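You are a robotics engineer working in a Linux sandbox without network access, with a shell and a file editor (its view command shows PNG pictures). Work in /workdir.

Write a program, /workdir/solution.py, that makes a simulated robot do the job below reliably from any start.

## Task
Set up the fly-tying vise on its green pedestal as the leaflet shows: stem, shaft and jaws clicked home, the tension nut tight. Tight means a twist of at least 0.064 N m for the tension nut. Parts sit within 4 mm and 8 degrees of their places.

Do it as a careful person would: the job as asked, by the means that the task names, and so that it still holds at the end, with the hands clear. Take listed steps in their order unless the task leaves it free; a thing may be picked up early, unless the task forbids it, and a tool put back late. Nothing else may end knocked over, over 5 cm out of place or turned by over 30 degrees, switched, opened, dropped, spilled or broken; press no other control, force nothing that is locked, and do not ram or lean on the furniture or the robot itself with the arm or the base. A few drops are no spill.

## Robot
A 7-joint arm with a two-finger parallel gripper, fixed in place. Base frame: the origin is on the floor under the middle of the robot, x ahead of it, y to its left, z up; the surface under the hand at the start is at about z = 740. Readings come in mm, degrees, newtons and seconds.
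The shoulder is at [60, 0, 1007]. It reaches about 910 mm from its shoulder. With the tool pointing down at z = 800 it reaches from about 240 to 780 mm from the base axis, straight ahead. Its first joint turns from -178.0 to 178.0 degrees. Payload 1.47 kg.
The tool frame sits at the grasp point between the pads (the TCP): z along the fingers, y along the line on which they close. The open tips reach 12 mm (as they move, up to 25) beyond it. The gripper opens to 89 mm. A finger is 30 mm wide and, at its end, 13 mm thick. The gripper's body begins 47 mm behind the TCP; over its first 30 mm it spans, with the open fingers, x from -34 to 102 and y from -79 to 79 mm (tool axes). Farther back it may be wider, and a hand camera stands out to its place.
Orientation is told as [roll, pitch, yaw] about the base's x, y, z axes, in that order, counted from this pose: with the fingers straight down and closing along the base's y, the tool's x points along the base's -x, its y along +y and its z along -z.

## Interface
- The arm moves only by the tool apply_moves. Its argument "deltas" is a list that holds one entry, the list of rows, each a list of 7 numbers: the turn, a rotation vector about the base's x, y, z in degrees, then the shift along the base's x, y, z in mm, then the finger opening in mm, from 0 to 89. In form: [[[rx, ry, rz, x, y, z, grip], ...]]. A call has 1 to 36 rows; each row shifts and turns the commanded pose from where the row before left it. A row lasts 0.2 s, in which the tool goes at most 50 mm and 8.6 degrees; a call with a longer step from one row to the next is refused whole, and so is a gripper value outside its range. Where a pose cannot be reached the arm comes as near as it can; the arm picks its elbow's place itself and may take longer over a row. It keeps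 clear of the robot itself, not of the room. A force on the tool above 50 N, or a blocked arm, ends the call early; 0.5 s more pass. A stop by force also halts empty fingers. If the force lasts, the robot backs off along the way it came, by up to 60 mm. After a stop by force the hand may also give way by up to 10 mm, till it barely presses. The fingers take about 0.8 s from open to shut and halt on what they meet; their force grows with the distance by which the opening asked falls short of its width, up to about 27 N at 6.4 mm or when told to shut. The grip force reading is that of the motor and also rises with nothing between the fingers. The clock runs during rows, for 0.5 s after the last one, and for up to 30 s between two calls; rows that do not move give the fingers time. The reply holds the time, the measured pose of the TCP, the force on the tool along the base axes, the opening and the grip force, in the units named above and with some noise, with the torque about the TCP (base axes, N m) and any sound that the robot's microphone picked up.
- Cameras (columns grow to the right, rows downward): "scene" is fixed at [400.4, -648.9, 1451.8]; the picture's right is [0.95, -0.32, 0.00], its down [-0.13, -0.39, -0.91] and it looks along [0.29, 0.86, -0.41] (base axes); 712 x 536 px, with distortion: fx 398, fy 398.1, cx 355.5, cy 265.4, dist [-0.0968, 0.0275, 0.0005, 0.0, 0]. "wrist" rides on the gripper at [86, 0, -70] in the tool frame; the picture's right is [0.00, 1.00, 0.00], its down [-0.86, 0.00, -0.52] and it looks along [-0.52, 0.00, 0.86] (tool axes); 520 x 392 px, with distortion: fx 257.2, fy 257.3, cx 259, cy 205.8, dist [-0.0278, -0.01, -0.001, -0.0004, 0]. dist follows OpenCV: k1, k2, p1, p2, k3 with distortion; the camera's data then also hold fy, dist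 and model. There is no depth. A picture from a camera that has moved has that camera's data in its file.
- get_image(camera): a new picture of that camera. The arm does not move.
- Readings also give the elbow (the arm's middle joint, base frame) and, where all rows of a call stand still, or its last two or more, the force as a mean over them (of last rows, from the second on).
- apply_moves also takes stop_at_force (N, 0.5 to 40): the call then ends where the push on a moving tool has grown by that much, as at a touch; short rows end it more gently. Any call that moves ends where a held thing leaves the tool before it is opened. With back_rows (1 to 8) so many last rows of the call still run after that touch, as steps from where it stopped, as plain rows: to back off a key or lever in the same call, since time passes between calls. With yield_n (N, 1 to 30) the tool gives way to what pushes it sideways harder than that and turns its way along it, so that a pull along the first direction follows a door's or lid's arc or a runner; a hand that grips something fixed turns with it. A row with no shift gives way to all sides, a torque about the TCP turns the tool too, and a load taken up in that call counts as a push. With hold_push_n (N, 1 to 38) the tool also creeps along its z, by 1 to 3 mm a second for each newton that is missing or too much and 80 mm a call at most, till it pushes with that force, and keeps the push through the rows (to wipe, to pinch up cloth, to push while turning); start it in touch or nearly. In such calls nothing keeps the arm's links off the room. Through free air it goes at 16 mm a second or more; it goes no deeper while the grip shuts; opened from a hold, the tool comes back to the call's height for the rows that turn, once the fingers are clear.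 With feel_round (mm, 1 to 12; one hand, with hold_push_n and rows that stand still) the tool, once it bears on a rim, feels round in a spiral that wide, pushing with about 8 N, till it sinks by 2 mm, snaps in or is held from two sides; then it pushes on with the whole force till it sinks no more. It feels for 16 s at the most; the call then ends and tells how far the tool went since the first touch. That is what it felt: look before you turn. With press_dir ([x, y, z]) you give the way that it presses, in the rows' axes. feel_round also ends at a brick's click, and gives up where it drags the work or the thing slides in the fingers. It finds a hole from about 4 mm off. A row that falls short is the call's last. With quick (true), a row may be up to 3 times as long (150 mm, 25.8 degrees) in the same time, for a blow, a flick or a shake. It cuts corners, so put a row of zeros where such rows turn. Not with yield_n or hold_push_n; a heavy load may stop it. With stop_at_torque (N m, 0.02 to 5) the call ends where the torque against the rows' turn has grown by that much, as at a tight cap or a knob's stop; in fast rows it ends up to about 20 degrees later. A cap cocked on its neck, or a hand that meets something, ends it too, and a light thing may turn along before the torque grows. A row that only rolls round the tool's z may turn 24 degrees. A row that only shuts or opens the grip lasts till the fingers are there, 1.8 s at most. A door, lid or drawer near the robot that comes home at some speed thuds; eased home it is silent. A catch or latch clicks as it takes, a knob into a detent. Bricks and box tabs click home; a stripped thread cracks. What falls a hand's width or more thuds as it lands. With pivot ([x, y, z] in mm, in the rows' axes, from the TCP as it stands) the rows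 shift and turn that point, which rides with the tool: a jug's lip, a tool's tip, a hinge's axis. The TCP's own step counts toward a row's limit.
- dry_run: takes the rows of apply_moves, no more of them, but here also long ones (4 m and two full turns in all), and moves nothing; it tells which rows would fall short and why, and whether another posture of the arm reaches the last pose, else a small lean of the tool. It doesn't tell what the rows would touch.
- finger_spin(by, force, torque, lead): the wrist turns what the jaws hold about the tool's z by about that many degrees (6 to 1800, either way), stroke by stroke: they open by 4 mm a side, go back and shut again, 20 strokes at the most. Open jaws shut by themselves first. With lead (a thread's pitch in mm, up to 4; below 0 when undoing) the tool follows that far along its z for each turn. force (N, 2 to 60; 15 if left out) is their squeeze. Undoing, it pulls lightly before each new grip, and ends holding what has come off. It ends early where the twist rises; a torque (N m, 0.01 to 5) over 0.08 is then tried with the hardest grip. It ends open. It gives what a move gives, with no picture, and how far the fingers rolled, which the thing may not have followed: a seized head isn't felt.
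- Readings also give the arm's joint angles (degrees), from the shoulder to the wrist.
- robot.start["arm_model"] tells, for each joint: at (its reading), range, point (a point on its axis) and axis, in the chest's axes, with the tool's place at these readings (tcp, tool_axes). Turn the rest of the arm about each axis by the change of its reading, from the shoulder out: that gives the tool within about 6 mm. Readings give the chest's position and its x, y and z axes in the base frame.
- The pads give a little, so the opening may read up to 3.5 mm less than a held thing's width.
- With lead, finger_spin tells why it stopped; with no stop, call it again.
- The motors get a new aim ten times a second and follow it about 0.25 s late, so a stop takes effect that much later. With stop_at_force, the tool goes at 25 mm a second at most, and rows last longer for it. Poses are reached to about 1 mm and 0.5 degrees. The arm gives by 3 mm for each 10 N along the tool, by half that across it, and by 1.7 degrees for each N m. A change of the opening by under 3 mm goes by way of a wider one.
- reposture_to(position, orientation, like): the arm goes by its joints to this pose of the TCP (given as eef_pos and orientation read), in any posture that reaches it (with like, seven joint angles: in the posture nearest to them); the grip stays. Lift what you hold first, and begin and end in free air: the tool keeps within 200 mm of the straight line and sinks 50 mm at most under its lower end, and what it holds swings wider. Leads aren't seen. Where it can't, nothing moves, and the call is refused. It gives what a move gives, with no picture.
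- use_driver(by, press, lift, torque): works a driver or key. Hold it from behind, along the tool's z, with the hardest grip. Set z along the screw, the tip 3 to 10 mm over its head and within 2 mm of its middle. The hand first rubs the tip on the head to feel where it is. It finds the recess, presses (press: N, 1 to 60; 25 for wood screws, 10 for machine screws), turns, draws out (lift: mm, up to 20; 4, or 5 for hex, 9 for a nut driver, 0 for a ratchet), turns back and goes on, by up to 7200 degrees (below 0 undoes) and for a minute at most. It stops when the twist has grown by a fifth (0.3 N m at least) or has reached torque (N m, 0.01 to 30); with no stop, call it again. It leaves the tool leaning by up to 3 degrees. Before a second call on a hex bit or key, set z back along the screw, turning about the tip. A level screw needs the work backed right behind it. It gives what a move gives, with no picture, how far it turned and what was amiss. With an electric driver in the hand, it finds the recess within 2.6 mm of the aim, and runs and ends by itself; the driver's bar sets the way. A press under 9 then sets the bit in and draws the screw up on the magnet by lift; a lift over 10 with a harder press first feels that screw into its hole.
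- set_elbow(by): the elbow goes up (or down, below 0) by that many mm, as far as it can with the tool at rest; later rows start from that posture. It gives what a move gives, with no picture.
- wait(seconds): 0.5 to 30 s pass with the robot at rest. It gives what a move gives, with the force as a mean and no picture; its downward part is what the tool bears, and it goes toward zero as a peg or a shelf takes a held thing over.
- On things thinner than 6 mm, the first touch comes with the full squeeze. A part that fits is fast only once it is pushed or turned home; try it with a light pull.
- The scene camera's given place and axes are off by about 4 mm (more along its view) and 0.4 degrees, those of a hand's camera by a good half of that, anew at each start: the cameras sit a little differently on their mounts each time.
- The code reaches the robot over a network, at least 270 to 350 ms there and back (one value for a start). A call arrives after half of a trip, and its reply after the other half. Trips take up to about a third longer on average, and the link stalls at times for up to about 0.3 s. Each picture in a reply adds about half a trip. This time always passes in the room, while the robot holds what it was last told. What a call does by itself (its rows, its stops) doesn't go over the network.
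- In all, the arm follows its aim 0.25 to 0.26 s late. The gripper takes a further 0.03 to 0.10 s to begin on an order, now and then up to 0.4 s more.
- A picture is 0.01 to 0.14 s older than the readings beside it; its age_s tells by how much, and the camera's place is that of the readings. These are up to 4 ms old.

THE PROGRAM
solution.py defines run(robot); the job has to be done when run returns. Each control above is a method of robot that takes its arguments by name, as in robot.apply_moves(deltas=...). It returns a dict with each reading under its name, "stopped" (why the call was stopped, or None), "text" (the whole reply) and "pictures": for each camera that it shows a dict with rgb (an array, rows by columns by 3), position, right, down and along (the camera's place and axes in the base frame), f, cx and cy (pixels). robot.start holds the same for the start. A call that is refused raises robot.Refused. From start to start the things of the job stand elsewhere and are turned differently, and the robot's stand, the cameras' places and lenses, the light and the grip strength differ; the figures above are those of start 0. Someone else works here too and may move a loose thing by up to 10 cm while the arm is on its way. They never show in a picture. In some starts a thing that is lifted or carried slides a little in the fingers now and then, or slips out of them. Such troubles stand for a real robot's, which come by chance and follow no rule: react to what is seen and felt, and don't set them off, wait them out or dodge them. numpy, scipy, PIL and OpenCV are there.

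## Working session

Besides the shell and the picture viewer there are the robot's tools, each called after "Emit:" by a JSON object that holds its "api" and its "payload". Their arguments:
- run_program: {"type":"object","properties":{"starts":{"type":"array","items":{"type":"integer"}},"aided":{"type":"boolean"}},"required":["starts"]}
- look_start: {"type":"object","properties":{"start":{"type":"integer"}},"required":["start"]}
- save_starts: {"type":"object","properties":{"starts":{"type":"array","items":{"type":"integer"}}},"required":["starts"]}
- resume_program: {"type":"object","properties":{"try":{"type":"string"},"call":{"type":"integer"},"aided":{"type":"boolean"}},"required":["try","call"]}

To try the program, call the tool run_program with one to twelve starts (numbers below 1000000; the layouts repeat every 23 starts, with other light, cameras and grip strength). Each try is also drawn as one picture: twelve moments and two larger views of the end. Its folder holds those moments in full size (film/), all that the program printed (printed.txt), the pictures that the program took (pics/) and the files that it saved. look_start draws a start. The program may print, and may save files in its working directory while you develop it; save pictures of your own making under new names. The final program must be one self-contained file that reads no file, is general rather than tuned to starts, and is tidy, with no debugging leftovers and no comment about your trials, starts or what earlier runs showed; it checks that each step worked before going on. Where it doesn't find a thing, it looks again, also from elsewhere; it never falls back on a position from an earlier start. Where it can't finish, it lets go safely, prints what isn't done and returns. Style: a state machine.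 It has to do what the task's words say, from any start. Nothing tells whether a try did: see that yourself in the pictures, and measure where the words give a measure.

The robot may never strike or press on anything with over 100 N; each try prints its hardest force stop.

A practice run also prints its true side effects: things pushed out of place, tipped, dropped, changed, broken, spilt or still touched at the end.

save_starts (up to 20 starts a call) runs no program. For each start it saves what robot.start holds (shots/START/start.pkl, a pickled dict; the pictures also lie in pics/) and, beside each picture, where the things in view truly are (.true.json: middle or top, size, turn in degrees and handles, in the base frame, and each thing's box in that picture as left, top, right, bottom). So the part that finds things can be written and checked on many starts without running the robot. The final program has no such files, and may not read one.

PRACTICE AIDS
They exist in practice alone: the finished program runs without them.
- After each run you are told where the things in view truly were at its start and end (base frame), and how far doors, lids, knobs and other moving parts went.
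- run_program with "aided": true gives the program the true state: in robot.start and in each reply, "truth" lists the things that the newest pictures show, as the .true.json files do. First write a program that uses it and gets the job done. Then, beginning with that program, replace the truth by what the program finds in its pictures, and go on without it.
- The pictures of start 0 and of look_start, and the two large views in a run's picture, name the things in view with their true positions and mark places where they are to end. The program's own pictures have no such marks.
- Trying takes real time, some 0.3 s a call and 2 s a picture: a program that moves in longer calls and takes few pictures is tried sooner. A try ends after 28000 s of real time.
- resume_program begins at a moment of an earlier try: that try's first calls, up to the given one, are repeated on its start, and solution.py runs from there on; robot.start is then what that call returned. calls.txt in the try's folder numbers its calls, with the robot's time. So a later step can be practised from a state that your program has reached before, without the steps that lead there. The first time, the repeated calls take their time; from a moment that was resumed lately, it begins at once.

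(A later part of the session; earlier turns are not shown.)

```bash
cd /workdir; cat src/f_plan.py
```

```text
# ---------------------------------------------------------------------------
# What stands where, and moves and views that keep clear of it.
# ---------------------------------------------------------------------------

OPEN_MARGINS = vec(1.5, 1.5, 1.5, 1.5, 4, 4, 5, 5, 5, 5)    # for each of the hand's boxes
SHUT_MARGINS = vec(0.2, 0.2, 0.2, 0.2, 1, 1, 4, 4, 4, 4)
FINGER_PLAY = 9.0
LIFT = 45.0
BEHIND = -45.0              # the elbow stays ahead of this
MAST = vec(-105, 170)       # the camera mast on the robot's stand
SLABS = {**{name: (BOARD_SIDE, BOARD_SIDE, BOARD_TOP) for name in BOARDS}, "pedestal": PEDESTAL_SIZE}


class World:
    def __init__(self):
        self.shapes, self.poses = {}, {}
        self.mounted = []               # the parts that are on the pedestal
        self.floor = TABLE              # the hand stays above this
        self.border = np.zeros((0, 3))  # points round the known part of the table
        self.cloth = None               # the table's colour
        self.handled = set()            # the parts that the hand has taken
        self.blanks = []                # parts, and places where they only seemed to be
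        self.misses = []                # where the finger tips were in grasps that failed
        self.cache = {}

    def copy(self):
        other = copy.copy(self)
        other.shapes, other.poses, other.mounted = dict(self.shapes), dict(self.poses), list(self.mounted)
        other.cache = {}
        return other

    def without(self, name):
        if name not in self.cache:
            other = self.copy()
            other.drop(name)
            self.cache[name] = other
        return self.cache[name]

    def put(self, name, shape, at):
        self.shapes[name], self.poses[name] = shape, at
        self.cache = {}

    def drop(self, name):
        self.shapes.pop(name, None), self.poses.pop(name, None)
        self.mounted = [other for other in self.mounted if other != name]
        self.cache = {}

    def mount(self, name, at):
        self.drop(name)
        self.put(name, PARTS[name].shape, at)
        self.mounted.append(name)

    def move(self, name, at):
        """Moves a thing, and with it all that is mounted on it."""
        motion = at @ inverse(self.poses[name])
        self.put(name, self.shapes[name], at)
        for other in self.mounted:
            if PARTS[other].base == name:
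                self.move(other, motion @ self.poses[other])

    def goal(self, part):
        """The part's place and its way there, going by the thing that it sits on."""
        vise = self.poses[part.base]
        if part.base != "pedestal":
            vise = vise @ inverse(PARTS[part.base].goal)
        return vise @ part.goal, vise[:3, :3] @ part.way

    def swing(self, name):
        """How far a part on the stem is turned from its place."""
        return wrap(bearing(self.poses[name][:3, 0]) - bearing(self.poses["pedestal"][:3, 0]))

    def in_holder(self, name):
        if name not in HOLDERS or name not in self.poses:
            return False
        board, seat, _ = HOLDERS[name]
        middle = PARTS[name].shape.middle
        return norm(apply(self.poses[name], middle) - apply(self.poses[board] @ seat, middle)) < 8

    def pull(self, name):
        """The move that frees a part of its holder."""
        return -HOLDERS[name][2] * self.poses[name][:3, 0] if self.in_holder(name) else np.zeros(3)

    def cloud(self, skip=()):
        if skip not in self.cache:
            clouds = [apply(self.poses[name], shape.cloud) for name, shape in self.shapes.items() if name not in skip]
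            self.cache[skip] = np.asfortranarray(np.vstack(clouds + [np.zeros((1, 3))]))
        return self.cache[skip]

    def level(self, points, grow=0.0):
        """The height of what lies under each point: table, board or pedestal."""
        heights = np.full(len(points), self.floor)
        for name, (length, width, top) in SLABS.items():
            if name in self.poses:
                x, y = np.abs((points - self.poses[name][:3, 3]) @ self.poses[name][:3, :2]).T
                heights[(x < length / 2 + grow) & (y < width / 2 + grow)] = max(self.floor, TABLE + top)
        return heights

    def height(self, shape, at):
        """How far a thing's lowest point is above what lies under it."""
        cloud = apply(at, shape.cloud)
        return (cloud[:, 2] - self.level(cloud, -2)).min()

    def on_table(self, point):
        return cv2.pointPolygonTest(np.float32(self.border[:, :2]), floats(point[:2]), False) > 0

    def screens(self, point, skip=(), within=130):
        """The things near a point that may hide it."""
        return [(shape, self.poses[name]) for name, shape in self.shapes.items() if name not in skip
                and np.linalg.norm(apply(self.poses[name], shape.cloud) - point, axis=1).min() < within]

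    def box_room(self, at, boxes, margins):
        """How much farther than their margins the boxes are from all things."""
        corners = apply(at, box_corners(boxes).reshape(-1, 3))
        heights = (corners[:, 2] - self.level(corners, 1.0)).reshape(-1, 8).min(1)
        room = (heights - np.where(margins > 1.5, margins, 0.2)).min()
        if room >= 0:
            cloud = self.cloud()
            near = cloud[((cloud > corners.min(0) - 30) & (cloud < corners.max(0) + 30)).all(1)]
            if len(near):
                room = min(room, (box_distances(boxes, apply(inverse(at), near)).min(1) - margins).min())
        return min(room, 25.0)

    def hand_room(self, tool, opening, margins=OPEN_MARGINS):
        return self.box_room(tool, hand_boxes(opening), margins)

    def arm_room(self, joints):
        tool, (_, elbow, wrist, flange) = forward(joints)
        centres = np.array([elbow, (elbow + wrist) / 2, (elbow + 3 * wrist) / 4, wrist, flange,
                            flange - 55 * tool[:3, 2], flange - 110 * tool[:3, 2]])
        radii = vec(75, 65, 65, 75, 55, 55, 60)
        cloud = self.cloud()
        cloud = cloud[cloud[:, 2] > centres[:, 2].min() - 100]
        room = min((centres[:, 2] - radii - self.floor - 20).min(), elbow[0] - BEHIND)
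        room = min(room, (np.linalg.norm(centres[:, :2] - MAST, axis=1) - vec(110, 120, *[135] * 5)).min())
        if len(cloud):
            room = min(room, (np.linalg.norm(cloud - centres[:, None], axis=2).min(1) - radii).min())
        ends = np.vstack([centres[3:], apply(tool, [(0, 0, 0), (90, 0, -85)])])
        trunk = np.c_[ends[:, :2] - SHOULDER[:2], np.maximum(ends[:, 2] - SHOULDER[2] - 40, 0)]
        return min(room, np.linalg.norm(trunk, axis=1).min() - 175)

    def room(self, joints, opening, load=None):
        """Room of the arm and hand, and of a load given as (shape, pose in the hand)."""
        tool = forward(joints)[0]
        room = min(self.arm_room(joints) + 10, self.hand_room(tool, opening))
        if load and room >= 0:
            room = min(room, self.load_room(load[0], tool @ load[1]))
        return room

    def load_room(self, shape, at):
        return self.box_room(at, shape.bounds, np.full(len(shape.bounds), 2.0))

    def posture(self, tool, near=None, loyalty=400.0):
        """The best posture for a pose, and its cost; None if there is none."""
        options = postures(tool)
        if len(options):
            costs = strain(options)
            if near is not None:
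                costs = costs + np.abs(options - near).max(1) / loyalty
            for k in np.argsort(costs)[:48:8]:
                if self.arm_room(options[k]) >= 0:
                    return options[k], costs[k]
        return None

    def route(self, start, goal, opening, load=None, refusals=0):
        """Postures that lead from start to goal: farther out if need be, or after the arm has refused other ways."""
        def ways_out(joints):
            """Lengths and stops of the straight ways up, or back, from a posture."""
            tool, options = forward(joints)[0], [(0, [joints])]
            margin = min(self.room(joints, opening, load) - 2, 10)
            for way in [Z] + [-tool[:3, 2]] * int(tool[2, 2] > -0.97):
                stops = [joints]
                for length in (50, 110, 190):
                    found = self.posture(shift(length * way) @ tool, stops[-1], 20.0)
                    if not found or strain(found[0]) > strain(joints) + 2.5 or not passable(stops[-1], found[0], margin):
                        break
                    stops = stops + [found[0]]
                    options.append((length, stops))
            return options

        def winding_way(joints):
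            """Stops from a posture to home, found by random steps."""
            paths = [[joints]]
            for _ in range(1500):
                path = paths[RANDOM.integers(len(paths))]
                step = np.clip(path[-1] + RANDOM.normal(0, RANDOM.uniform(1, 12), 7), JOINT_LOW, JOINT_HIGH)
                if self.room(step, opening, load) > 5 and passable(path[-1], step, 4):
                    paths.append(path + [step])
                    if passable(step, home, 6):
                        return paths[-1]
            raise NoWay("no clear way for the arm")

        def passable(first, second, margin):
            ends = [self.room(joints, opening, load) - 3 for joints in (first, second)]
            count = int(np.abs(second - first).max() / (2.5 if margin > 4 else 1.2)) + 2
            shares = np.arange(1, count) / count
            return all(self.room(first + (second - first) * share, opening, load)
                       >= min(margin, ends[0] + 120 * share, ends[1] + 120 * (1 - share))
                       for share in shares[np.argsort(np.arange(count - 1) % 4, kind="stable")])

        if not refusals and passable(start, goal, 18):
            return stages([start, goal])
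        ends = sorted(product(ways_out(start), ways_out(goal)), key=lambda pair: pair[0][0] + pair[1][0])
        middle = (start + goal) / 2
        home = vec(bearing(forward(start)[0][:3, 3] + forward(goal)[0][:3, 3] - 2 * SHOULDER), -15, 0, 85,
                   middle[4], 60, middle[6])
        for margin, via in product((18, 6), ([], [home])[refusals:]):
            for (_, first), (_, last) in ends:
                across = [first[-1], *via, last[-1]]
                if all(passable(a, b, margin) for a, b in zip(across, across[1:])):
                    return stages(first + via + last[::-1])
        return stages(winding_way(start) + [home] + winding_way(goal)[::-1])

    def views(self, target, count, distance, start, skip, leans, load):
        """Postures from which the hand's camera sees a point from several sides."""
        options = []
        for side, lean in product(np.arange(0, 360, 30) + RANDOM.uniform(0, 30), leans):
            for farther in (0, 20, 45, 75, 110, 150):
                tool = view_pose(target, side, lean, distance + farther)
                if all(self.hand_room(tool, opening) > 12 for opening in (WIDE_OPEN, 0)) and (
                        not load or self.load_room(load[0], tool @ load[1]) > 12):
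                    found = self.posture(tool, start)
                    if found and found[1] < 4:
                        options.append((found[1] + farther / 50 + lean / 100, found[0],
                                        apply(tool, CAMERA_MOUNT[:3, 3])))
                    break
        screens = self.screens(target, skip)
        options = [(cost + 3 * any(shape.hides(apply(inverse(at), [target]), apply(inverse(at), eye), 3)[0]
                                   for shape, at in screens), joints, eye) for cost, joints, eye in options]
        chosen, eyes = [], []
        while options and len(chosen) < count:
            def merit(option):
                spread = min([angle_between(option[2] - target, eye - target) for eye in eyes] + [55])
                return spread / 18 - option[0]
            _, joints, eye = options.pop(max(range(len(options)), key=lambda k: merit(options[k])))
            chosen.append(joints), eyes.append(eye)
        return sorted(chosen, key=lambda joints: joints[6], reverse=bool(start[6] > 0))


def view_pose(target, side, lean, distance):
    """The tool's pose with its camera on that side of the target, which it sees
    above the fingers."""
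    axes = frame(-Z * np.cos(np.radians(lean)) - heading(side) * np.sin(np.radians(lean)), heading(side))
    return pose(target - axes @ (CAMERA_MOUNT[:3, 3] + distance * unit(vec(-0.22, 0, 1))), axes)


def survey_pose(reach, side, tilt):
    """The tool's pose for a picture from high above the table, tilted outward."""
    outward = heading(side)
    axes = frame(-Z * np.cos(np.radians(tilt)) + outward * np.sin(np.radians(tilt)), outward)
    eye = vec(*SHOULDER[:2], TABLE + 285 + 0.7 * tilt) + reach * outward
    return pose(eye - axes @ CAMERA_MOUNT[:3, 3], axes)
```

```bash
cd /workdir; sed -n 1,279p src/d_parts.py
```

```text
# ---------------------------------------------------------------------------
# The kit. Places on the vise are given in the pedestal's frame: its origin is
# on the table under its middle, x runs to the socket's end, and the pegs are
# on the side of -y.
# ---------------------------------------------------------------------------

TABLE = 740.0
BOARD_SIDE, BOARD_TOP = 250.0, 8.0
PEDESTAL_SIZE = vec(170, 110, 16)
SOCKET = vec(50, 18, 37.6)
RED_PEG, YELLOW_PEG, RING = vec(-22, -33.7, 16), vec(18, -33.7, 16), vec(-62.4, -31.8, 16)
STEM_FOOT = vec(50, 18, 16)
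AXLE = STEM_FOOT + (0, 0, 164)
LEVEL = frame(X, Z)
CUP_HEIGHT, CUP_BORE = 32, 7.4
FIRM = 2.2      # a grasp that costs more only serves to lay a part down again


@dataclass
class Pinch:
    """A way to hold a part: the pads close along across, on the stretch from
    start to end, and the hand likes to come along approach."""
    start: tuple
    end: tuple
    across: np.ndarray
    width: float
    approach: np.ndarray
    cost: float = 0.0
    least: float = 5.0          # how much of the stretch the pads must cover
    sink: float = -1.2          # how far the tips like to go beyond the stretch


@dataclass(eq=False)
class Part:
    name: str
    colour: str                 # what shows at its mark
    shape: Shape
    goal: np.ndarray            # its pose on the vise
    way: np.ndarray             # the direction in which it goes on
    depth: float                # its travel from first touch to home
    pinches: list
    spins: int = 1              # how many turns about its z leave it the same
    flip: np.ndarray = None     # the half turn that leaves it the same
    base: str = "pedestal"      # the thing that sets its place
    spare: float = None         # if set, it goes on with the hand on its axis and the tips so far from its face
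    stances: tuple = (Z,)       # the axes that may point up where it is to be taken from, the best first

    @cached_property
    def mark(self):
        """The place by which it is looked for."""
        return self.shape.bounds[0].mean(0) if self.shape.radius > 30 else self.shape.middle

    @cached_property
    def twins(self):
        """The turns that leave it the same."""
        spun = [turn(Z, 360 * k / self.spins) for k in range(self.spins)]
        return np.array(spun if self.flip is None else spun + [self.flip @ twin for twin in spun])

    @cached_property
    def weight(self):
        """Its centre of gravity."""
        return np.average(self.shape.bounds.mean(1), 0, np.prod(np.ptp(self.shape.bounds, axis=1), 1))

    def loft(self, up):
        """How high its centre of gravity is when it touches a level surface that way up."""
        return ((self.weight - self.shape.cloud) @ up).max()

    @cached_property
    def ups(self):
        """For each way in which it can rest on a level surface, its axis that points up."""
        hull, found = ConvexHull(self.shape.cloud), [Z]
        for corners, plane in zip(self.shape.cloud[hull.simplices], hull.equations):
            if np.linalg.lstsq((corners - self.weight).T, plane[:3], rcond=None)[0].min() > -1e-6 and all(
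                    angle_between(twin[:3, :3] @ up, -plane[:3]) > 15 for up in found for twin in self.twins):
                found.append(-plane[:3])
        return found


def slab(shape, x0, x1, width, z0, z1, **options):
    return shape.box(((x0 + x1) / 2, 0, (z0 + z1) / 2), (x1 - x0, width, z1 - z0), **options)


def upright(radius, bore, height):
    return Shape().tube((0, 0, 0), (0, 0, height), radius, bore)


def round_pinches(radius, low, height, sink=-1.2):
    """Across a round part from low up, and between its ends."""
    return [Pinch((0, 0, low), (0, 0, height), Y, 2 * radius, -Z, 0, min(0.4 * (height - low) - 1, 7), sink),
            Pinch((-6, 0, height / 2), (6, 0, height / 2), Z, height, -X, FIRM)]


def hub_pinches(radius, height, across):
    return [Pinch((0, 0, 0), (0, 0, height), heading(across + angle), 2 * radius, -Z, abs(angle) / 60)
            for angle in (0, 22, -22, 45, -45)]


def ring_part(name, colour, radius, bore, height, goal, way, depth, base, spare=None):
    return Part(name, colour, upright(radius, bore, height), goal, way, depth, round_pinches(radius, 0, height),
                12, turn(X, 180, (0, 0, height / 2)), base, spare)


def spool(colour, peg):
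    shape = Shape().tube((0, 0, 27), (0, 0, 29), 10.8, 3.2).tube((0, 0, 0), (0, 0, 2), 10.8, 3.2)
    shape.rod((0, 0, 2), (0, 0, 27), 10)
    return Part(colour + " spool", colour, shape, shift(peg), -Z, 20, round_pinches(10.3, 0, 29), 12,
                turn(X, 180, (0, 0, 14.5)))


def cup():
    shape = Shape().rod((0, 0, 0), CUP_HEIGHT * Z, 9.3, rims="se").circle(CUP_HEIGHT * Z, Z, CUP_BORE)
    return Part("stacker cup", "yellow", shape, shift(RING), -Z, 7.5, round_pinches(9.3, 10, CUP_HEIGHT), 12,
                stances=(Z, X))


def funnel():
    shape = Shape().rod((0, 0, 24), (0, 0, 36), 10.7, rims="se").circle((0, 0, 36), Z, 8.8)
    shape.rod((0, 0, 0), (0, 0, 24), 6.95, rims="s")
    pinches = round_pinches(10.7, 24, 36, 6) + [Pinch((0, 0, 0), (0, 0, 22), Y, 13.9, Z, FIRM, 10)]
    return Part("stacker funnel", "pale", shape, shift(RING + 8 * Z), -Z, 24, pinches, 12, stances=(Z, X))


def stem():
    shape = Shape(2).box((0, 0, 10), (8.6, 8.6, 20)).rod((0, 0, 20), (0, 0, 60.2), 6.3, rims="se")
    shape.rod((0, 0, 60.2), (0, 0, 135.1), 4.66, rims="e")
    shape.spacing = 1
    shape.box((0, 0, 143.1), (6.4, 6.4, 16))
    pinches = [Pinch((0, 0, 110), (0, 0, 135), heading(a), 9.3, -Z, 0.1 * (a > 0), 12) for a in range(0, 90, 10)]
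    return Part("stem", "any", shape, shift(STEM_FOOT), -Z, 20, pinches, 4, stances=(X,))


def cradle():
    shape = upright(9.8, 5.2, 13.2)
    shape.spacing = 3
    shape.rod((-9.8, 0, 7.7), (-132, 0, 7.7), 2.1).rod((-142, 0, 17), (-142, 0, 81), 2.1)
    shape.rod((-132, 0, 7.7), (-142, 0, 17), 2.1, edges=False)
    for side in (-1, 1):
        shape.rod((-142, 0, 81), (-142, 14 * side, 92), 1.8)
    pinches = hub_pinches(9.8, 13.2, 90) + [Pinch((-142, 0, 60), (-142, 0, 85), X, 4.2, -Z, 2, 12),
                                            Pinch((-60, 0, 7.7), (-35, 0, 7.7), Y, 4.2, -Z, 2, 12),
                                            Pinch((-55, 0, 7.7), (-30, 0, 7.7), Z, 4.2, Y, 1, 12)]
    return Part("bobbin cradle", "black", shape, shift(STEM_FOOT + 70.2 * Z), -Z, 81, pinches, base="stem")


def sight_arm():
    shape = upright(9.85, 5.5, 13.4)
    shape.spacing = 2
    shape.rod((0, 9.85, 6.7), (0, 36, 6.7), 2.4).rod((-10, 45.4, 6.7), (-81.8, 45.4, 6.7), 2.4)
    shape.rod((0, 36, 6.7), (-10, 45.4, 6.7), 2.4, edges=False).box((-99.4, 45.4, 11.8), (35, 10.6, 20.4))
    for side in (-1.85, 1.85):
        shape.line((-81.8, 45.4 + side, 22), (-116.9, 45.4 + side, 22))
    pinches = hub_pinches(9.85, 13.4, 0) + [Pinch((-108, 45.4, 13), (-84, 45.4, 13), Y, 10.6, -Z, 1.5, 12),
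                                            Pinch((-108, 45.4, 12), (-84, 45.4, 12), Z, 20.4, Y, 2, 12)]
    return Part("sight arm", "red", shape, shift(STEM_FOOT + 99.9 * Z), -Z, 51, pinches, base="stem")


def plate():
    shape = Shape(3).box((0, 0, 31.3), (84.5, 2.4, 62.6))
    pinches = [Pinch((0, 0, 40), (0, 0, 62.6), Y, 2.4, -Z, 0, 12),
               Pinch((22, 0, 42), (38, 0, 58), Y, 2.4, unit(-X - Z), 1, 15, 2),
               Pinch((0, -1.7, 22), (0, -1.7, 40), X, 84.5, Y, 1.8, 17)]
    return Part("sight plate", "pale", shape, shift(STEM_FOOT + (-99.4, 45.4, 107.7)), -Z, 14.2, pinches, 2,
                turn(X, 180, (0, 0, 31.3)), "sight arm")


def head():
    shape = Shape().rod((-15.6, 0, 0), (-11, 0, 0), 12.8, rims="se").circle((-15.6, 0, 0), X, 4.5)
    shape.rod((-11, 0, 0), (13.7, 0, 0), 10.85, rims="se").circle((13.7, 0, 0), X, 5.3)
    slab(shape, -8.4, 8.4, 16.8, -29, -9.5)
    pinches = [Pinch((-1, 0, -9), (-1, 0, 9), X, 29.3, -Z, 0.2, 12),
               Pinch((1, 0, 0), (13.7, 0, 0), Y, 21.7, -Z, 0, 12, 12),
               Pinch((0, 0, -29), (0, 0, -14), X, 16.8, Z, FIRM, 8), Pinch((0, 0, -29), (0, 0, -14), Y, 16.8, Z, FIRM, 8)]
    return Part("head", "any", shape, shift(AXLE), -Z, 16, pinches, base="stem")


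def shaft():
    shape = slab(Shape(), -33.5, -18.9, 14.7, -37.7, -23.1).square((-33.5, 0, -30.4), X, 9)
    slab(shape, -18.9, -10.5, 9, -37.7, 7.2)
    shape.rod((-9.7, 0, 0), (0, 0, 0), 7.7, rims="se").rod((0, 0, 0), (34, 0, 0), 3.9, rims="e")
    slab(shape, 34, 43.4, 5.6, -2.8, 2.8).rod((43.4, 0, 0), (51.5, 0, 0), 2.3)
    pinches = [Pinch((-22, 0, -27), (-6, 0, 0), Y, 15.2, -Z, 0, 15),
               Pinch((-33, 0, -30.4), (-22, 0, -30.4), Z, 14.6, Y, 0.5, 7, 4),
               Pinch((-22, 0, -37), (-22, 0, -24), X, 23, Y, FIRM, 8)]
    pinches += [Pinch((-9.7, 0, 0), (0, 0, 0), rotation(X * roll) @ Y, 15.4, rotation(X * roll) @ -Z,
                      0.3 + min(abs(roll), 45) / 60, 5) for roll in (12, -12, 22, -22, 32, -32, 90, -90)]
    return Part("shaft", "any", shape, shift(AXLE - 15.6 * X), X, 51.5, pinches, base="head", stances=(-Y, Y))


def crank():
    shape = Shape().box((0, 0, 0), (17.8, 17.8, 9.4)).square((0, 0, 4.7), Z, 7.4).square((0, 0, -4.7), Z, 7.4)
    shape.rod((8.9, 0, 0), (50.4, 0, 0), 2.3).rod((50.4, 0, 0), (55.9, 0, 0), 3.3, 6.3)
    shape.rod((55.9, 0, 0), (62, 0, 0), 6.3).rod((62, 0, 0), (68.1, 0, 0), 6.3, 3.3)
    pinches = [Pinch((0, 0, -4.7), (0, 0, 4.7), Y, 17.8, -Z, 0, 3.5),
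               Pinch((53, 0, 0), (65, 0, 0), Y, 12.6, -Z, 2.5, 8), Pinch((0, -8.9, 0), (0, 8.9, 0), Z, 9.4, Y, FIRM, 8)]
    return Part("crank", "black", shape, pose(AXLE + 22.6 * X, LEVEL), -X, 18, pinches, 1, turn(X, 180), "head")


def jaw():
    shape = slab(slab(Shape(), -5.9, 0, 10.6, -5.3, 5.3), 0, 14, 7.5, -3.75, 3.75)
    shape.rod((-4, 0, 0), (-26.4, 0, 15.2), 5.85, rims="e").rod((-26.4, 0, 15.2), (-45.8, 0, 28.4), 4.5, 0.7, edges=False)
    shape.rod((-19, -10, 9), (-1, -10.5, -2), 1.7, edges=False)
    up = vec(0.563, 0, 0.827)
    for i, j in ((1, 1), (1, -1), (-1, 1), (-1, -1)):
        shape.line(vec(-26.4, 0, 15.2) + 4.45 * i * Y + 4.25 * j * up, vec(-45.8, 0, 28.4) + i * Y + 1.2 * j * up)
    pinches = [Pinch((-8, -3.1, 1), (-27, -3.1, 13), Y, 17.9, -Z, 0, 21),
               Pinch((-10, -3.1, 4.1), (-19, -3.1, 10.2), Y, 17.9, -Z, 0.8, 6, 4),
               Pinch((-10, 0, 4.1), (-26, 0, 15), up, 11.7, Y, 0.5, 12, 4)]
    pinches += [Pinch((-19, 0, 10.2), (-26.4, 0, 15.2), roll @ Y, 11.7, roll @ -up, 0.6, 5, 4)
                for roll in [rotation(np.cross(up, Y) * angle) for angle in range(0, 180, 20)]]
    return Part("jaws", "black", shape, shift(AXLE + (-49.1, 0, -30.4)), X, 14, pinches, base="shaft", stances=(unit(up + 0.4 * Y),))


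PARTS = {part.name: part for part in (
    spool("red", RED_PEG), spool("yellow", YELLOW_PEG), cup(), funnel(), stem(),
    ring_part("stop collar", "yellow", 10.65, 5.65, 10, shift(STEM_FOOT + 60.2 * Z), -Z, 91, "stem"),
    cradle(),
    ring_part("spacer sleeve", "pale", 7.9, 4.95, 15.5, shift(STEM_FOOT + 84.4 * Z), -Z, 67, "stem"),
    sight_arm(), plate(), head(), shaft(),
    ring_part("washer", "blue", 9.8, 4.2, 4, pose(AXLE + 13.7 * X, LEVEL), -X, 22, "head", 1.2),
    crank(),
    ring_part("tension nut", "pale", 10.65, 3.8, 10, pose(AXLE + 28.6 * X, LEVEL), -X, 7.3, "head", 3),
    jaw())}


def pedestal_shape():
    length, width, height = PEDESTAL_SIZE
    shape = Shape(1.5).box((0, 0, height / 2), PEDESTAL_SIZE, edges=False)
    shape.box((*SOCKET[:2], (height + SOCKET[2]) / 2), (21.8, 21.8, SOCKET[2] - height)).square(SOCKET, Z, 10.7)
    for peg in (RED_PEG, YELLOW_PEG):
        shape.rod(peg, peg + 17.7 * Z, 2.85, rims="s").rod(peg + 17.7 * Z, peg + 19.5 * Z, 2.85, 1.4, edges=False)
    shape.tube(RING, RING + 7 * Z, 12.8, 10)
    shape.spacing = 5
    return shape.loop([(a * (length / 2 - 1), b * (width / 2 - 1), height - 1)
                       for a, b in ((1, 1), (1, -1), (-1, -1), (-1, 1))])


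def board_shape(pegs, blocks):
    """A board with its top at z = 0: pegs as x, y, radius, height, blocks as x, y, size."""
    half = BOARD_SIDE / 2
    shape = Shape(6).loop([(half, half, 0), (half, -half, 0), (-half, -half, 0), (-half, half, 0)])
    shape.cloud = shape.creases[:, :3]
    shape.spacing = 2
    for x, y, radius, height in pegs:
        shape.rod((x, y, 0), (x, y, height), radius, rims="e")
    for x, y, size in blocks:
        shape.box((x, y, size[2] / 2), size)
    return shape


PEDESTAL = pedestal_shape()
BOARDS = {
    "stem board": board_shape([(95.5, 25, 4.5, 11.5), (95.5, -35, 4.5, 11.5), (95.5, -94.5, 4.5, 9),
                               (34, -94.5, 4.5, 12), (-36, -95.5, 2.6, 13), (-90.5, -95.5, 2.6, 13)],
                              [(-95, 94.5, (23.5, 23.5, 20.5)), (-20.5, 104.6, (62, 12, 10))]),
    "head board": board_shape([(-90.5, -39.5, 6, 8.5), (59.5, -30, 6, 9), (60, 25, 4, 7), (-61, -98, 12.6, 6),
                               (9.7, -96.5, 11.2, 11), (-36.3, -39.6, 6, 8)],
                              [(-20.5, 14.6, (18.8, 18, 17.5)), (49.2, 84.6, (10, 25, 33)), (7, 84.6, (14, 25, 9))]),
}
# The boards' holders: where a part sits in one, and how far it is drawn out before it can be lifted.
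HOLDERS = {"stem": ("stem board", shift(-95, 94.5, 0), 0), "sight plate": ("stem board", shift(-20.5, 104.6, 0), 0),
           "head": ("head board", shift(-87, 84.5, 29), 0), "shaft": ("head board", shift(33, 84.8, 37.6), 0),
           "tension nut": ("head board", shift(-36.6, -40, 8.5), 0), "jaws": ("head board", shift(-34.3, 14.5, 8.3), 19)}


def leaflet_shape():
    """The leaflet on its stand, from the middle of its lower edge; it leans back along y."""
    shape = Shape(10)
    shape.box((0, 1, 148.5), (420, 2, 297), at=turn(X, -30))
    shape.cloud = np.array([(x, s / 2, s * 0.866) for x in range(-210, 211, 12) for s in range(0, 301, 12)], float)
    return shape


LEAFLET = leaflet_shape()
CLICKING = ("stem", "shaft", "jaws")
CUP, CRADLE, SIGHT_ARM, PLATE, NUT = "stacker cup", "bobbin cradle", "sight arm", "sight plate", "tension nut"
# Where the parts that swing about the stem may be taken to turn them, and their width there.
TILLERS = {CRADLE: [((-142, 0, 87), 31.6), ((-142, 0, 55), 4.2), ((-142, 0, 25), 4.2), ((-105, 0, 7.7), 4.2)],
           SIGHT_ARM: [((-99.4, 45.4, 22), 10.6), ((-113, 45.4, 12), 10.6)],
           PLATE: [((0, 0, 60), 2.4), ((-38, 0, 50), 2.4), ((38, 0, 50), 2.4)]}
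```

```bash
cd /workdir; cat dev/v.sh dev/q.py dev/ed.py; cat dev/hook.py; grep -n "not on the vise" -B12 -A14 runs/052_start141/log.txt | tail -60 | cut -c1-220
```

```text
#!/bin/sh
# v.sh dir pattern [lines]: log from the first line matching pattern, terse
awk -v pat="$2" '$0 ~ pat {p=1} p' /workdir/runs/$1/log.txt | grep -v "repos.* op [0-9.]* $\|^> .* \(choose\|aim\|plan\|carry\|recover\|take\|find\|let_go\) \|n: 1, grip\|wait\|measure pedestal 0.[5-9]" | sed 's/  */ /g; s/sum: \[0.0, 0.0, 0.0\], //; s/hold_push_n/push/; s/stop_at_force/saf/; s/, grip: 0.0//; s/the tool went since the first touch/went/; s/the commanded pose is now the measured one//; s/the force on the tool changed by as much as was asked/touch/; s/it sank and bears again, or is held from two sides/sank/; s/ t [0-9.]* / /; s/apply //' | cut -c1-${W:-185} | head -${3:-30}
import sys,glob,pickle,time
src=''.join(open(f).read()+'\n' for f in sorted(glob.glob('/workdir/src/*.py')))
exec(compile(src,'src','exec'))
exec(open('/workdir/dev/hook.py').read().split('_measure=Job.measure')[0])
class Stub:
    Refused=KeyError
    start={'opening':89,'stopped':None,'joint angles':[0,0,0,90,0,90,0],'text':'','orientation':[0,0,0],'eef_pos':[400,0,1000]}
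def load(f):
    z=pickle.load(open(f if f[0]=='/' else '/workdir/runs/'+f,'rb')); J=Job(Stub()); P=[]; more={}
    if len(z)==3:
        for d in z[0]:
            p=Picture.__new__(Picture); p.__dict__.update(d); p.maps={}; P.append(p)
        more=z[2]; z=z[1]
    thaw(J,z); return J,P,more
class R: n=0

import json
def shots(run,last,count):
    fs=sorted(glob.glob('/workdir/runs/%s/pics/*_wrist.png'%run),key=lambda f:int(f.split('/')[-1].split('_')[0]))
    fs=[f for f in fs if int(f.split('/')[-1].split('_')[0])<=last][-count:]
    return [Picture({**json.load(open(f[:-3]+'json')),'rgb':cv2.imread(f)[:,:,::-1].copy()}) for f in fs]
def shots_by_call(run,last,count):
    calls=[l.split() for l in open('/workdir/runs/%s/calls.txt'%run)]
    fs=sorted(glob.glob('/workdir/runs/%s/pics/*_wrist.png'%run),key=lambda f:int(f.split('/')[-1].split('_')[0]))
    n=sum(1 for c in calls if c[0].isdigit() and int(c[0])<=last and c[-1]=='get_image'); tot=sum(1 for c in calls if c[-1]=='get_image')
    off=len(fs)-tot
    return [Picture({**json.load(open(f[:-3]+'json')),'rgb':cv2.imread(f)[:,:,::-1].copy()}) for f in fs[:n+off][-count:]]
def sub(f,*pairs):
    f='/workdir/'+f; s=open(f).read()
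    for a,b in zip(pairs[::2],pairs[1::2]):
        assert s.count(a)==1,(f,s.count(a),a[:70]); s=s.replace(a,b)
    open(f,'w').write(s)
def method(name,text,f='src/j_job.py',indent='    '):
    import re
    f='/workdir/'+f; s=open(f).read()
    m=re.search(r'^%sdef %s\(.*?(?=^%s[^\s)]|^\S|\Z)'%(indent,name,indent),s,re.S|re.M); assert m,name
    old=m.group(0); tail=old[len(old.rstrip('\n')):]
    open(f,'w').write(s[:m.start()]+text.strip('\n')+tail+s[m.end():] if text else s[:m.start()]+s[m.end():])
def function(f,name,text): method(name,text,f,'')
import pickle, time, os, traceback, sys
np.set_printoptions(suppress=True,linewidth=200,precision=2)
TN={'red spool':'thread spool','yellow spool':'thread spool','stacker cup':'stacker cup','stacker funnel':'stacker funnel','stem':'vise stem','stop collar':'stop collar','bobbin cradle':'bobbin cradle','spacer sleeve':'spacer sleeve','sight arm':'sight plate arm','sight plate':'sight plate','head':'vise head','shaft':'rotary shaft','washer':'friction washer','crank':'crank handle','tension nut':'tension nut','jaws':'vise jaw','pedestal':'vise pedestal'}
def L(*a):
    with open('log.txt','a') as f: print(*a,file=f)
def fmt(at): return '%s r%s'%(at[:3,3].round(1),rotvec(at).round(1))
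def extra(reply):
    keys=('time_s','eef_pos','orientation','contact_force','moment','opening','gripper_force','joint angles','elbow','chest','mean force','joints allow','stops so far')
    return ' | '.join(l[:200] for l in reply['text'].split('\n') if l.strip() and not l.startswith(keys))
DRAW=[]
def snap(tag,shape,at,pictures,screens=(),S=300):
    ims=[]
    for p in pictures[:4]:
        _,uv,_=visible_edges(shape,at,p,screens)
        allv=p.project(apply(at,shape.cloud))[0]; allv=np.clip(allv,0,p.size)
        c=(allv.max(0)+allv.min(0))/2; k=S/((allv.max(0)-allv.min(0)).max()+60)
        M=np.array([[-k,0,S/2+k*c[0]],[0,-k,S/2+k*c[1]]]); im=cv2.warpAffine(p.rgb[:,:,::-1].copy(),M,(S,S),flags=cv2.INTER_CUBIC)
        im=(255*(im/255.)**.7).astype(np.uint8)
        for u in uv@M[:,:2].T+M[:,2]: cv2.circle(im,(int(u[0]*8),int(u[1]*8)),5,(0,255,0),-1,cv2.LINE_AA,3)
        cv2.putText(im,'%d %s'%(R.n,tag),(3,14),0,.45,(0,255,255),1); ims.append(im)
    cv2.imwrite('f%04d_%s.jpg'%(R.n,tag.replace(' ','_')),np.hstack(ims),[1,88])
class Recorder:
    def __init__(s,robot,n):
        s.r=robot; s.start=robot.start; s.Refused=robot.Refused; s.n=n; s.last=[]; s.t=0
        if n: s.start=s.wait(seconds=.5)
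    def __getattr__(s,name):
        def call(**k):
            try: d=getattr(s.r,name)(**k)
            except s.r.Refused as e: L('  ',s.n,name,'REFUSED',e,{x:np.round(y,1) for x,y in k.items() if x!='deltas'}); raise
            s.n+=1
            if d.get('truth'): s.last=d['truth']
            if name!='get_image':
                s.t=d['time_s']; e=extra(d)
                a={x:y for x,y in k.items() if x not in('deltas','press_dir')}
                if 'deltas' in k: a['sum']=np.array(k['deltas'][0])[:,3:6].sum(0).round(1).tolist(); a['n']=len(k['deltas'][0]); a['grip']=round(k['deltas'][0][-1][6],1)
                if name=='finger_spin': e+=' q %s'%np.round(d['joint angles']).astype(int)
                if name=='reposture_to':
                    a=''; er=np.abs(forward(vec(*d['joint angles']))[1]-forward(k['like'])[1]).max()
                    if er>12: e+=' ELBOW %.0f %s'%(er,np.round(k['like']))
                    if norm(vec(*d['contact_force']))>3.5: e+=' FORCE'
                if J.held is not None and J.transfer and not J.parking and name!='reposture_to':
                    axes=Rotation.from_euler("xyz",d["orientation"],degrees=True).as_matrix()@TOOL_DOWN
                    o=(J.transfer.goal-blend(forward(vec(*d['joint angles']))[0],pose(d['eef_pos'],axes),.2)@J.held)[:3,3]; l=o@J.transfer.way
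                    e='left %.1f side %s '%(l,(o-l*J.transfer.way).round(1))+e
                L('  ',s.n,name[:5],str(a).replace("'",''),'t',d['time_s'],d['eef_pos'],'F',d['contact_force'],'op',d['opening'],e)
            return d
        return call
def truth(name,at):
    if name not in TN or not R.last: return ''
    c=apply(at,(PARTS[name].shape if name in PARTS else PEDESTAL).middle); T=[t for t in R.last if t['name']==TN[name]]
    if not T: return 'no truth'
    t=min(T,key=lambda t:norm(c-t['centre'])); return 'err %s'%(c-t['centre']).round(1)
def dump(tag,pictures,**more):
    pickle.dump(([{k:v for k,v in q.__dict__.items() if k in('focal','centre','size','rgb','carrier','mount','opening')} for q in pictures],freeze(J),more),open('p%04d_%s.pkl'%(R.n,tag.replace(' ','_')),'wb'))
def freeze(J):
    w=J.world
    d={k:v for k,v in J.__dict__.items() if k in('ahead','last_seen','to_park','avoid','parking','turned','stale','tight','to_review','reviewing')}; d['unchecked']=J.unchecked and J.unchecked.name
    return d,{k:v for k,v in w.__dict__.items() if k not in('shapes','cache')},J.arm.mount,J.arm.clicks
def thaw(J,z):
    d,wd,mount,J.arm.clicks=z; J.tight=NUT in d.pop('fast',()); J.__dict__.update(d); J.unchecked=PARTS.get(d.get('unchecked')); J.world.__dict__.update(wd); J.arm.mount[:]=mount
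    J.world.shapes={n:PARTS[n].shape if n in PARTS else {**BOARDS,'pedestal':PEDESTAL,'leaflet':LEAFLET}[n] for n in J.world.poses}
_measure=Job.measure
def measure(s,name,guesses,spread,pictures):
    m=_measure(s,name,guesses,spread,pictures); shape=PARTS[name].shape if name in PARTS else s.world.shapes[name]
    rel=''
    if name in PARTS and STATE[0]!='take': g=s.world.poses['pedestal']; rel='rel %s r%s'%(((inverse(g)@m.at)[:3,3]-PARTS[name].goal[:3,3]).round(1),rotvec(inverse(g)@m.at@inverse(PARTS[name].goal)).round(1))
    L(' measure',name,'%.2f'%m.score,'moved',(m.at-guesses[0])[:3,3].round(1),rotvec(m.at@inverse(guesses[0])).round(1),rel,truth(name,m.at),len(pictures))
    if name!='pedestal' or m.score<.5: snap(STATE[0]+' '+name,shape,m.at,pictures,s.world.screens(apply(m.at,shape.middle),(name,)))
    if m.score<.36 and STATE[0]!='take': dump(STATE[0]+' '+name,pictures,guesses=guesses)
    return m
Job.measure=measure
_close=close_match
def close_match(part,world,pictures):
    m=_close(part,world,pictures); g=world.poses[part.name]
    L(' close',part.name,'%.2f'%m.score,fmt(m.at),'moved',(apply(m.at,part.shape.middle)-apply(g,part.shape.middle)).round(1),'up',m.at[2,:3].round(2),'h %.1f'%world.without(part.name).height(part.shape,m.at),truth(part.name,m.at),len(pictures))
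    snap('find '+part.name,part.shape,m.at,pictures,world.screens(apply(m.at,part.shape.middle),(part.name,)))
    if m.score<.45 or part.name==CUP or part.name in world.handled: dump('find '+part.name,pictures)
    return m
_imp=Job.take_imprint
def take_imprint(s,picture):
    _imp(s,picture); s.ref=picture
Job.take_imprint=take_imprint
_slid=Job.slid
def slid(s):
    old,ref,imp,hang=s.held,s.ref,s.imprint,s.hanging; P=[]; sh=s.sight_held
    s.sight_held=lambda:(P.append(sh()),P[0])[1]
    try: r=_slid(s)
    finally: del s.sight_held
    T=[t for t in R.last if t['name']==TN[s.part.name]]; c=apply(s.arm.tool@s.held,s.part.shape.middle)
    tr=(s.arm.tool[:3,:3].T@(min(T,key=lambda t:norm(c-t['centre']))['centre']-c)).round(1) if T else ''
    mo=s.held@inverse(old); same=imp.agreement(np.eye(4),P[0])
    L(' slid',r,'true',tr,'%.2f'%same,*(('-> %.2f'%imp.agreement(mo,P[0]),(apply(mo,15*Z)-15*Z).round(1),rotvec(mo).round(1)) if r else ()))
    snap('held '+s.part.name,s.part.shape,s.held,[ref]+P)
    if r or same<.5: dump('held '+s.part.name,[ref]+P,old=old,hang=hang,tool=s.arm.tool)
    return r
Job.slid=slid
_stock=take_stock
def take_stock(world,pictures,calibrate):
    if not calibrate or len(pictures)>16: dump('survey',pictures)
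    _stock(world,pictures,calibrate); L(' stock',len(pictures),'missing',[n for n in PARTS if n not in world.poses],'leaflet' in world.poses)
_parts=find_parts
def find_parts(names,pictures,world,cells,any_way_up):
    if STATE[0]=='hunt': dump('hunt',pictures,cells=cells,names=names)
    _parts(names,pictures,world,cells,any_way_up)
    if STATE[0]=='hunt': L(' hunt',names,[fmt(world.poses[n]) for n in names if n in world.poses])
STATE=['']
_move=World.move
def move(s,name,at):
    if name in BOARDS:
        T=[t for t in R.last if t['name']==name.replace(' board',' parts board')]
        L(' board',name,'moved',(at-s.poses[name])[:3,3].round(1),rotvec(at@inverse(s.poses[name])).round(1),*[('err',(s.poses[name][:3,3]-t['centre'])[:2].round(1),(at[:3,3]-t['centre'])[:2].round(1)) for t in T])
    _move(s,name,at)
World.move=move
def wrap_state(name):
    f=getattr(Job,name)
    def g(s):
        STATE[0]=name; c=time.process_time()
        if name in('choose','turn_pedestal') and s.held is None: pickle.dump(freeze(s),open('ck%04d.pkl'%R.n,'wb'))
        L('>',R.n,name,s.part and s.part.name,'cpu %.0f'%c)
        if name=='choose' and STOP and (STOP in s.world.mounted or STOP=='turned' and s.turned) and not s.unchecked: raise SystemExit
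        try: r=f(s)
        except Setback as e: L('! SETBACK',R.n,name,s.part and s.part.name,e); raise
        if name=='calibrate': L(' mount',fmt(inverse(CAMERA_MOUNT)@s.arm.mount),'ped',fmt(s.world.poses['pedestal']),truth('pedestal',s.world.poses['pedestal']))
        if name=='plan' and s.transfer and r in(s.take,s.carry): T=s.transfer; L(' plan','park' if s.parking else 'fit','g%.1f c%.1f'%(T.grasp.cost,T.cost),'lean %.0f/%.0f'%(angle_between((T.at@T.grasp.tool)[:3,2],-Z) if T.at is not None else -1,angle_between((T.goal@T.grasp.tool)[:3,2],-Z)),'short',T.short,'w',T.grasp.width,fmt(T.grasp.tool),'up',T.goal[2,:3].round(1),'%.0fs'%(time.process_time()-c))
        if name in('plan','free_part') and r==s.make_room: L(' swings',s.swings,'%.0fs'%(time.process_time()-c))
        if name=='free_part' and r==s.slide: L(' stroke',s.stroke[2].round(),s.stroke[3],'%.0fs'%(time.process_time()-c))
        if name=='turn_pedestal': L(' drags',''.join('S' if h is AT_SOCKET else 'R' for h,_ in s.drags),'park',s.to_park,'%.0fs'%(time.process_time()-c))
        return r
    g.__name__=name; setattr(Job,name,g)
for name in 'find_pedestal survey calibrate choose aim find hunt plan free_part slide take carry lay_down put_on slot_in tighten let_go check regrip press_down straighten make_room turn_pedestal drag recover inspect give_up finish'.split(): wrap_state(name)
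RESUME=None; STOP=None
def run(robot):
    global R,J
    J=Job.__new__(Job); J.held=None
    R=Recorder(robot,int(RESUME[-8:-4]) if RESUME else 0); J.__init__(R); t=time.time()
    if RESUME:
        thaw(J,pickle.load(open(RESUME,'rb'))); J.find_pedestal=J.choose
    try: J.run()
    except SystemExit: pass
    except Exception: L(traceback.format_exc()); print(traceback.format_exc()[-900:])
    print('calls',R.n,'t %.0f cpu %.0f real %.0f'%(R.t,time.process_time(),time.time()-t))
1107-   1057 repos  t 1925.2 [547.9, 376.1, 964.7] F [-0.3, -0.9, 0.3] op 88.8 
1108-   1058 repos  t 1927.1 [527.1, 344.7, 973.1] F [0.6, -0.5, -0.3] op 88.8 
1109-   1060 repos  t 1930.4 [542.1, 305.3, 966.6] F [-0.8, -0.4, 0.6] op 88.8 
1110-   1061 repos  t 1933.0 [564.8, 269.6, 974.7] F [0.5, -0.9, 0.4] op 88.8 
1111- measure shaft 0.25 moved [ 4.  -4.7 -4.4] [-8.2  1.1  3.1] rel [ 5.3  4.6 -4.5] r[-1.8 -8.2  3.5] err [ 68.3 -68.7 141.9] 3
1112-   1063 repos  t 1937.6 [608.1, 279.3, 961.0] F [0.0, 0.5, -0.6] op 88.8 
1113-   1064 repos  t 1939.5 [535.4, 298.7, 983.8] F [-0.4, -0.2, -0.3] op 88.8 
1114-   1066 repos  t 1941.9 [607.0, 279.4, 962.7] F [-0.1, -0.7, -0.2] op 88.8 
1115-   1067 repos  t 1943.8 [569.9, 274.0, 973.5] F [0.2, -0.6, -0.5] op 88.8 
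1116-   1069 repos  t 1947.1 [544.4, 302.8, 968.0] F [0.9, 0.5, 0.4] op 88.8 
1117-   1070 repos  t 1949.7 [521.4, 339.4, 974.5] F [0.9, 0.1, 1.0] op 88.8 
1118- measure shaft 0.18 moved [ 1.4 -3.2 -4.4] [-9.2 26.7  6.5] rel [ 3.6  2.1 -4.6] r[-27.4  -7.2   7. ] err [ 60.  -67.7 143. ] 6
1119:! SETBACK 1071 check shaft it is not on the vise
1120-> 1071 recover shaft cpu 234
1121-   1072 wait {seconds: 0.5} t 1954.2 [521.4, 339.5, 974.6] F [0.1, -0.2, -0.3] op 88.8 
1122-> 1072 survey shaft cpu 234
1123-   1073 repos  t 1956.0 [505.1, 140.9, 981.9] F [-1.1, -0.4, -0.5] op 88.8 
1124-   1074 repos  t 1957.8 [418.3, -3.6, 951.2] F [-0.3, 0.4, -0.4] op 88.8 
1125-   1076 repos  t 1960.7 [372.1, 174.1, 950.6] F [0.2, 0.5, 0.0] op 88.8 
1126-   1078 repos  t 1962.8 [242.2, 308.0, 950.9] F [-0.5, -1.3, -0.2] op 88.8 
1127-   1080 repos  t 1965.7 [64.7, 357.5, 951.1] F [-0.1, -0.3, 0.4] op 88.8 
1128-   1082 repos  t 1967.8 [73.7, 459.1, 943.6] F [0.6, -0.7, 0.6] op 88.8 
1129-   1084 repos  t 1969.7 [247.1, 420.4, 943.4] F [1.0, -1.7, 0.4] op 88.8 
1130-   1086 repos  t 1972.4 [388.1, 322.0, 943.9] F [-0.8, 1.0, -0.6] op 88.8 
1131-   1088 repos  t 1974.5 [484.9, 174.5, 944.5] F [-0.1, -0.9, 0.0] op 88.8 
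1132-   1090 repos  t 1976.6 [518.7, 2.2, 943.6] F [0.1, 0.4, 0.1] op 88.8 
1133-   1092 repos  t 1978.7 [637.8, 19.2, 942.9] F [1.3, 0.1, -0.8] op 88.8 
--
2477-   2408 repos  t 4630.0 [588.1, 303.5, 1014.4] F [0.9, 0.6, 0.0] op 88.6 
2478-   2409 repos  t 4631.9 [550.4, 377.6, 968.0] F [0.0, 0.0, 0.8] op 88.6 
2479- measure sight arm 0.67 moved [ 0.7  0.2 -0. ] [ 0.8 -0.1 -0.5] rel [0.  0.3 1.5] r[ -4.5  -0.8 -45.7] err [-0.9 -0.4  0.8] 3
2480-   2411 repos  t 4636.4 [687.8, 333.4, 1009.1] F [0.7, -0.1, 0.3] op 88.6 
2481-   2412 repos  t 4637.6 [686.3, 332.9, 960.4] F [0.6, 0.3, 1.0] op 88.6 
2482-   2414 repos  t 4640.2 [656.8, 333.7, 970.8] F [0.7, 0.2, 0.1] op 88.6 
2483-   2416 repos  t 4642.2 [657.1, 333.2, 1019.8] F [0.7, 0.0, 0.9] op 88.6 
2484-   2417 repos  t 4644.4 [643.6, 332.9, 981.3] F [0.2, -0.1, -1.6] op 88.6 
2485-   2418 repos  t 4646.7 [635.4, 346.1, 982.3] F [0.3, 0.9, -0.3] op 88.6 
2486-   2419 repos  t 4648.9 [645.1, 357.4, 1021.7] F [-0.7, -0.3, 0.4] op 88.6 
2487-   2420 repos  t 4650.1 [644.9, 356.5, 970.7] F [-0.1, -0.5, 0.1] op 88.6 
2488- measure sight plate 0.60 moved [3.6 3.9 0.4] [ 0.9  2.2 -0.2] rel [58.9 61.9 -5.3] r[ -7.   -0.6 -45.8] err [ 0.  -0.5 -0.5] 3
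2489:! SETBACK 2421 check sight plate it is not on the vise
2490-> 2421 recover sight plate cpu 734
2491-   2422 wait {seconds: 0.5} t 4653.1 [645.8, 356.7, 970.8] F [-0.9, -0.2, 0.1] op 88.6 
2492-> 2422 choose sight plate cpu 734
2493-> 2422 aim sight plate cpu 734
2494-   2423 repos  t 4655.3 [525.1, 357.2, 996.9] F [0.8, -0.1, 0.1] op 88.6 
2495-   2425 repos  t 4657.1 [523.9, 358.8, 1047.9] F [-0.4, -0.2, -0.6] op 88.6 
2496-   2426 repos  t 4659.3 [518.0, 263.6, 1045.6] F [0.5, -0.5, -0.3] op 88.6 
2497-   2427 repos  t 4661.5 [514.6, 173.1, 977.9] F [0.3, -0.1, 0.0] op 88.6 
2498-   2428 repos  t 4663.6 [513.1, 174.4, 928.8] F [0.1, 0.2, -0.5] op 88.6 
2499-   2430 repos  t 4666.5 [513.8, 172.9, 979.2] F [0.2, 0.6, -0.2] op 88.6 
2500-   2431 repos  t 4667.8 [514.6, 172.3, 1039.6] F [-0.6, 0.0, -0.5] op 88.6 
2501-   2432 repos  t 4670.1 [489.5, 272.8, 1078.0] F [0.5, 0.6, 0.6] op 88.6 
2502-   2433 repos  t 4672.4 [484.1, 421.2, 1030.0] F [-0.1, 0.3, -0.4] op 88.6 
2503-   2434 repos  t 4673.6 [482.5, 422.4, 980.7] F [-1.2, -0.3, 0.2] op 88.6 
```

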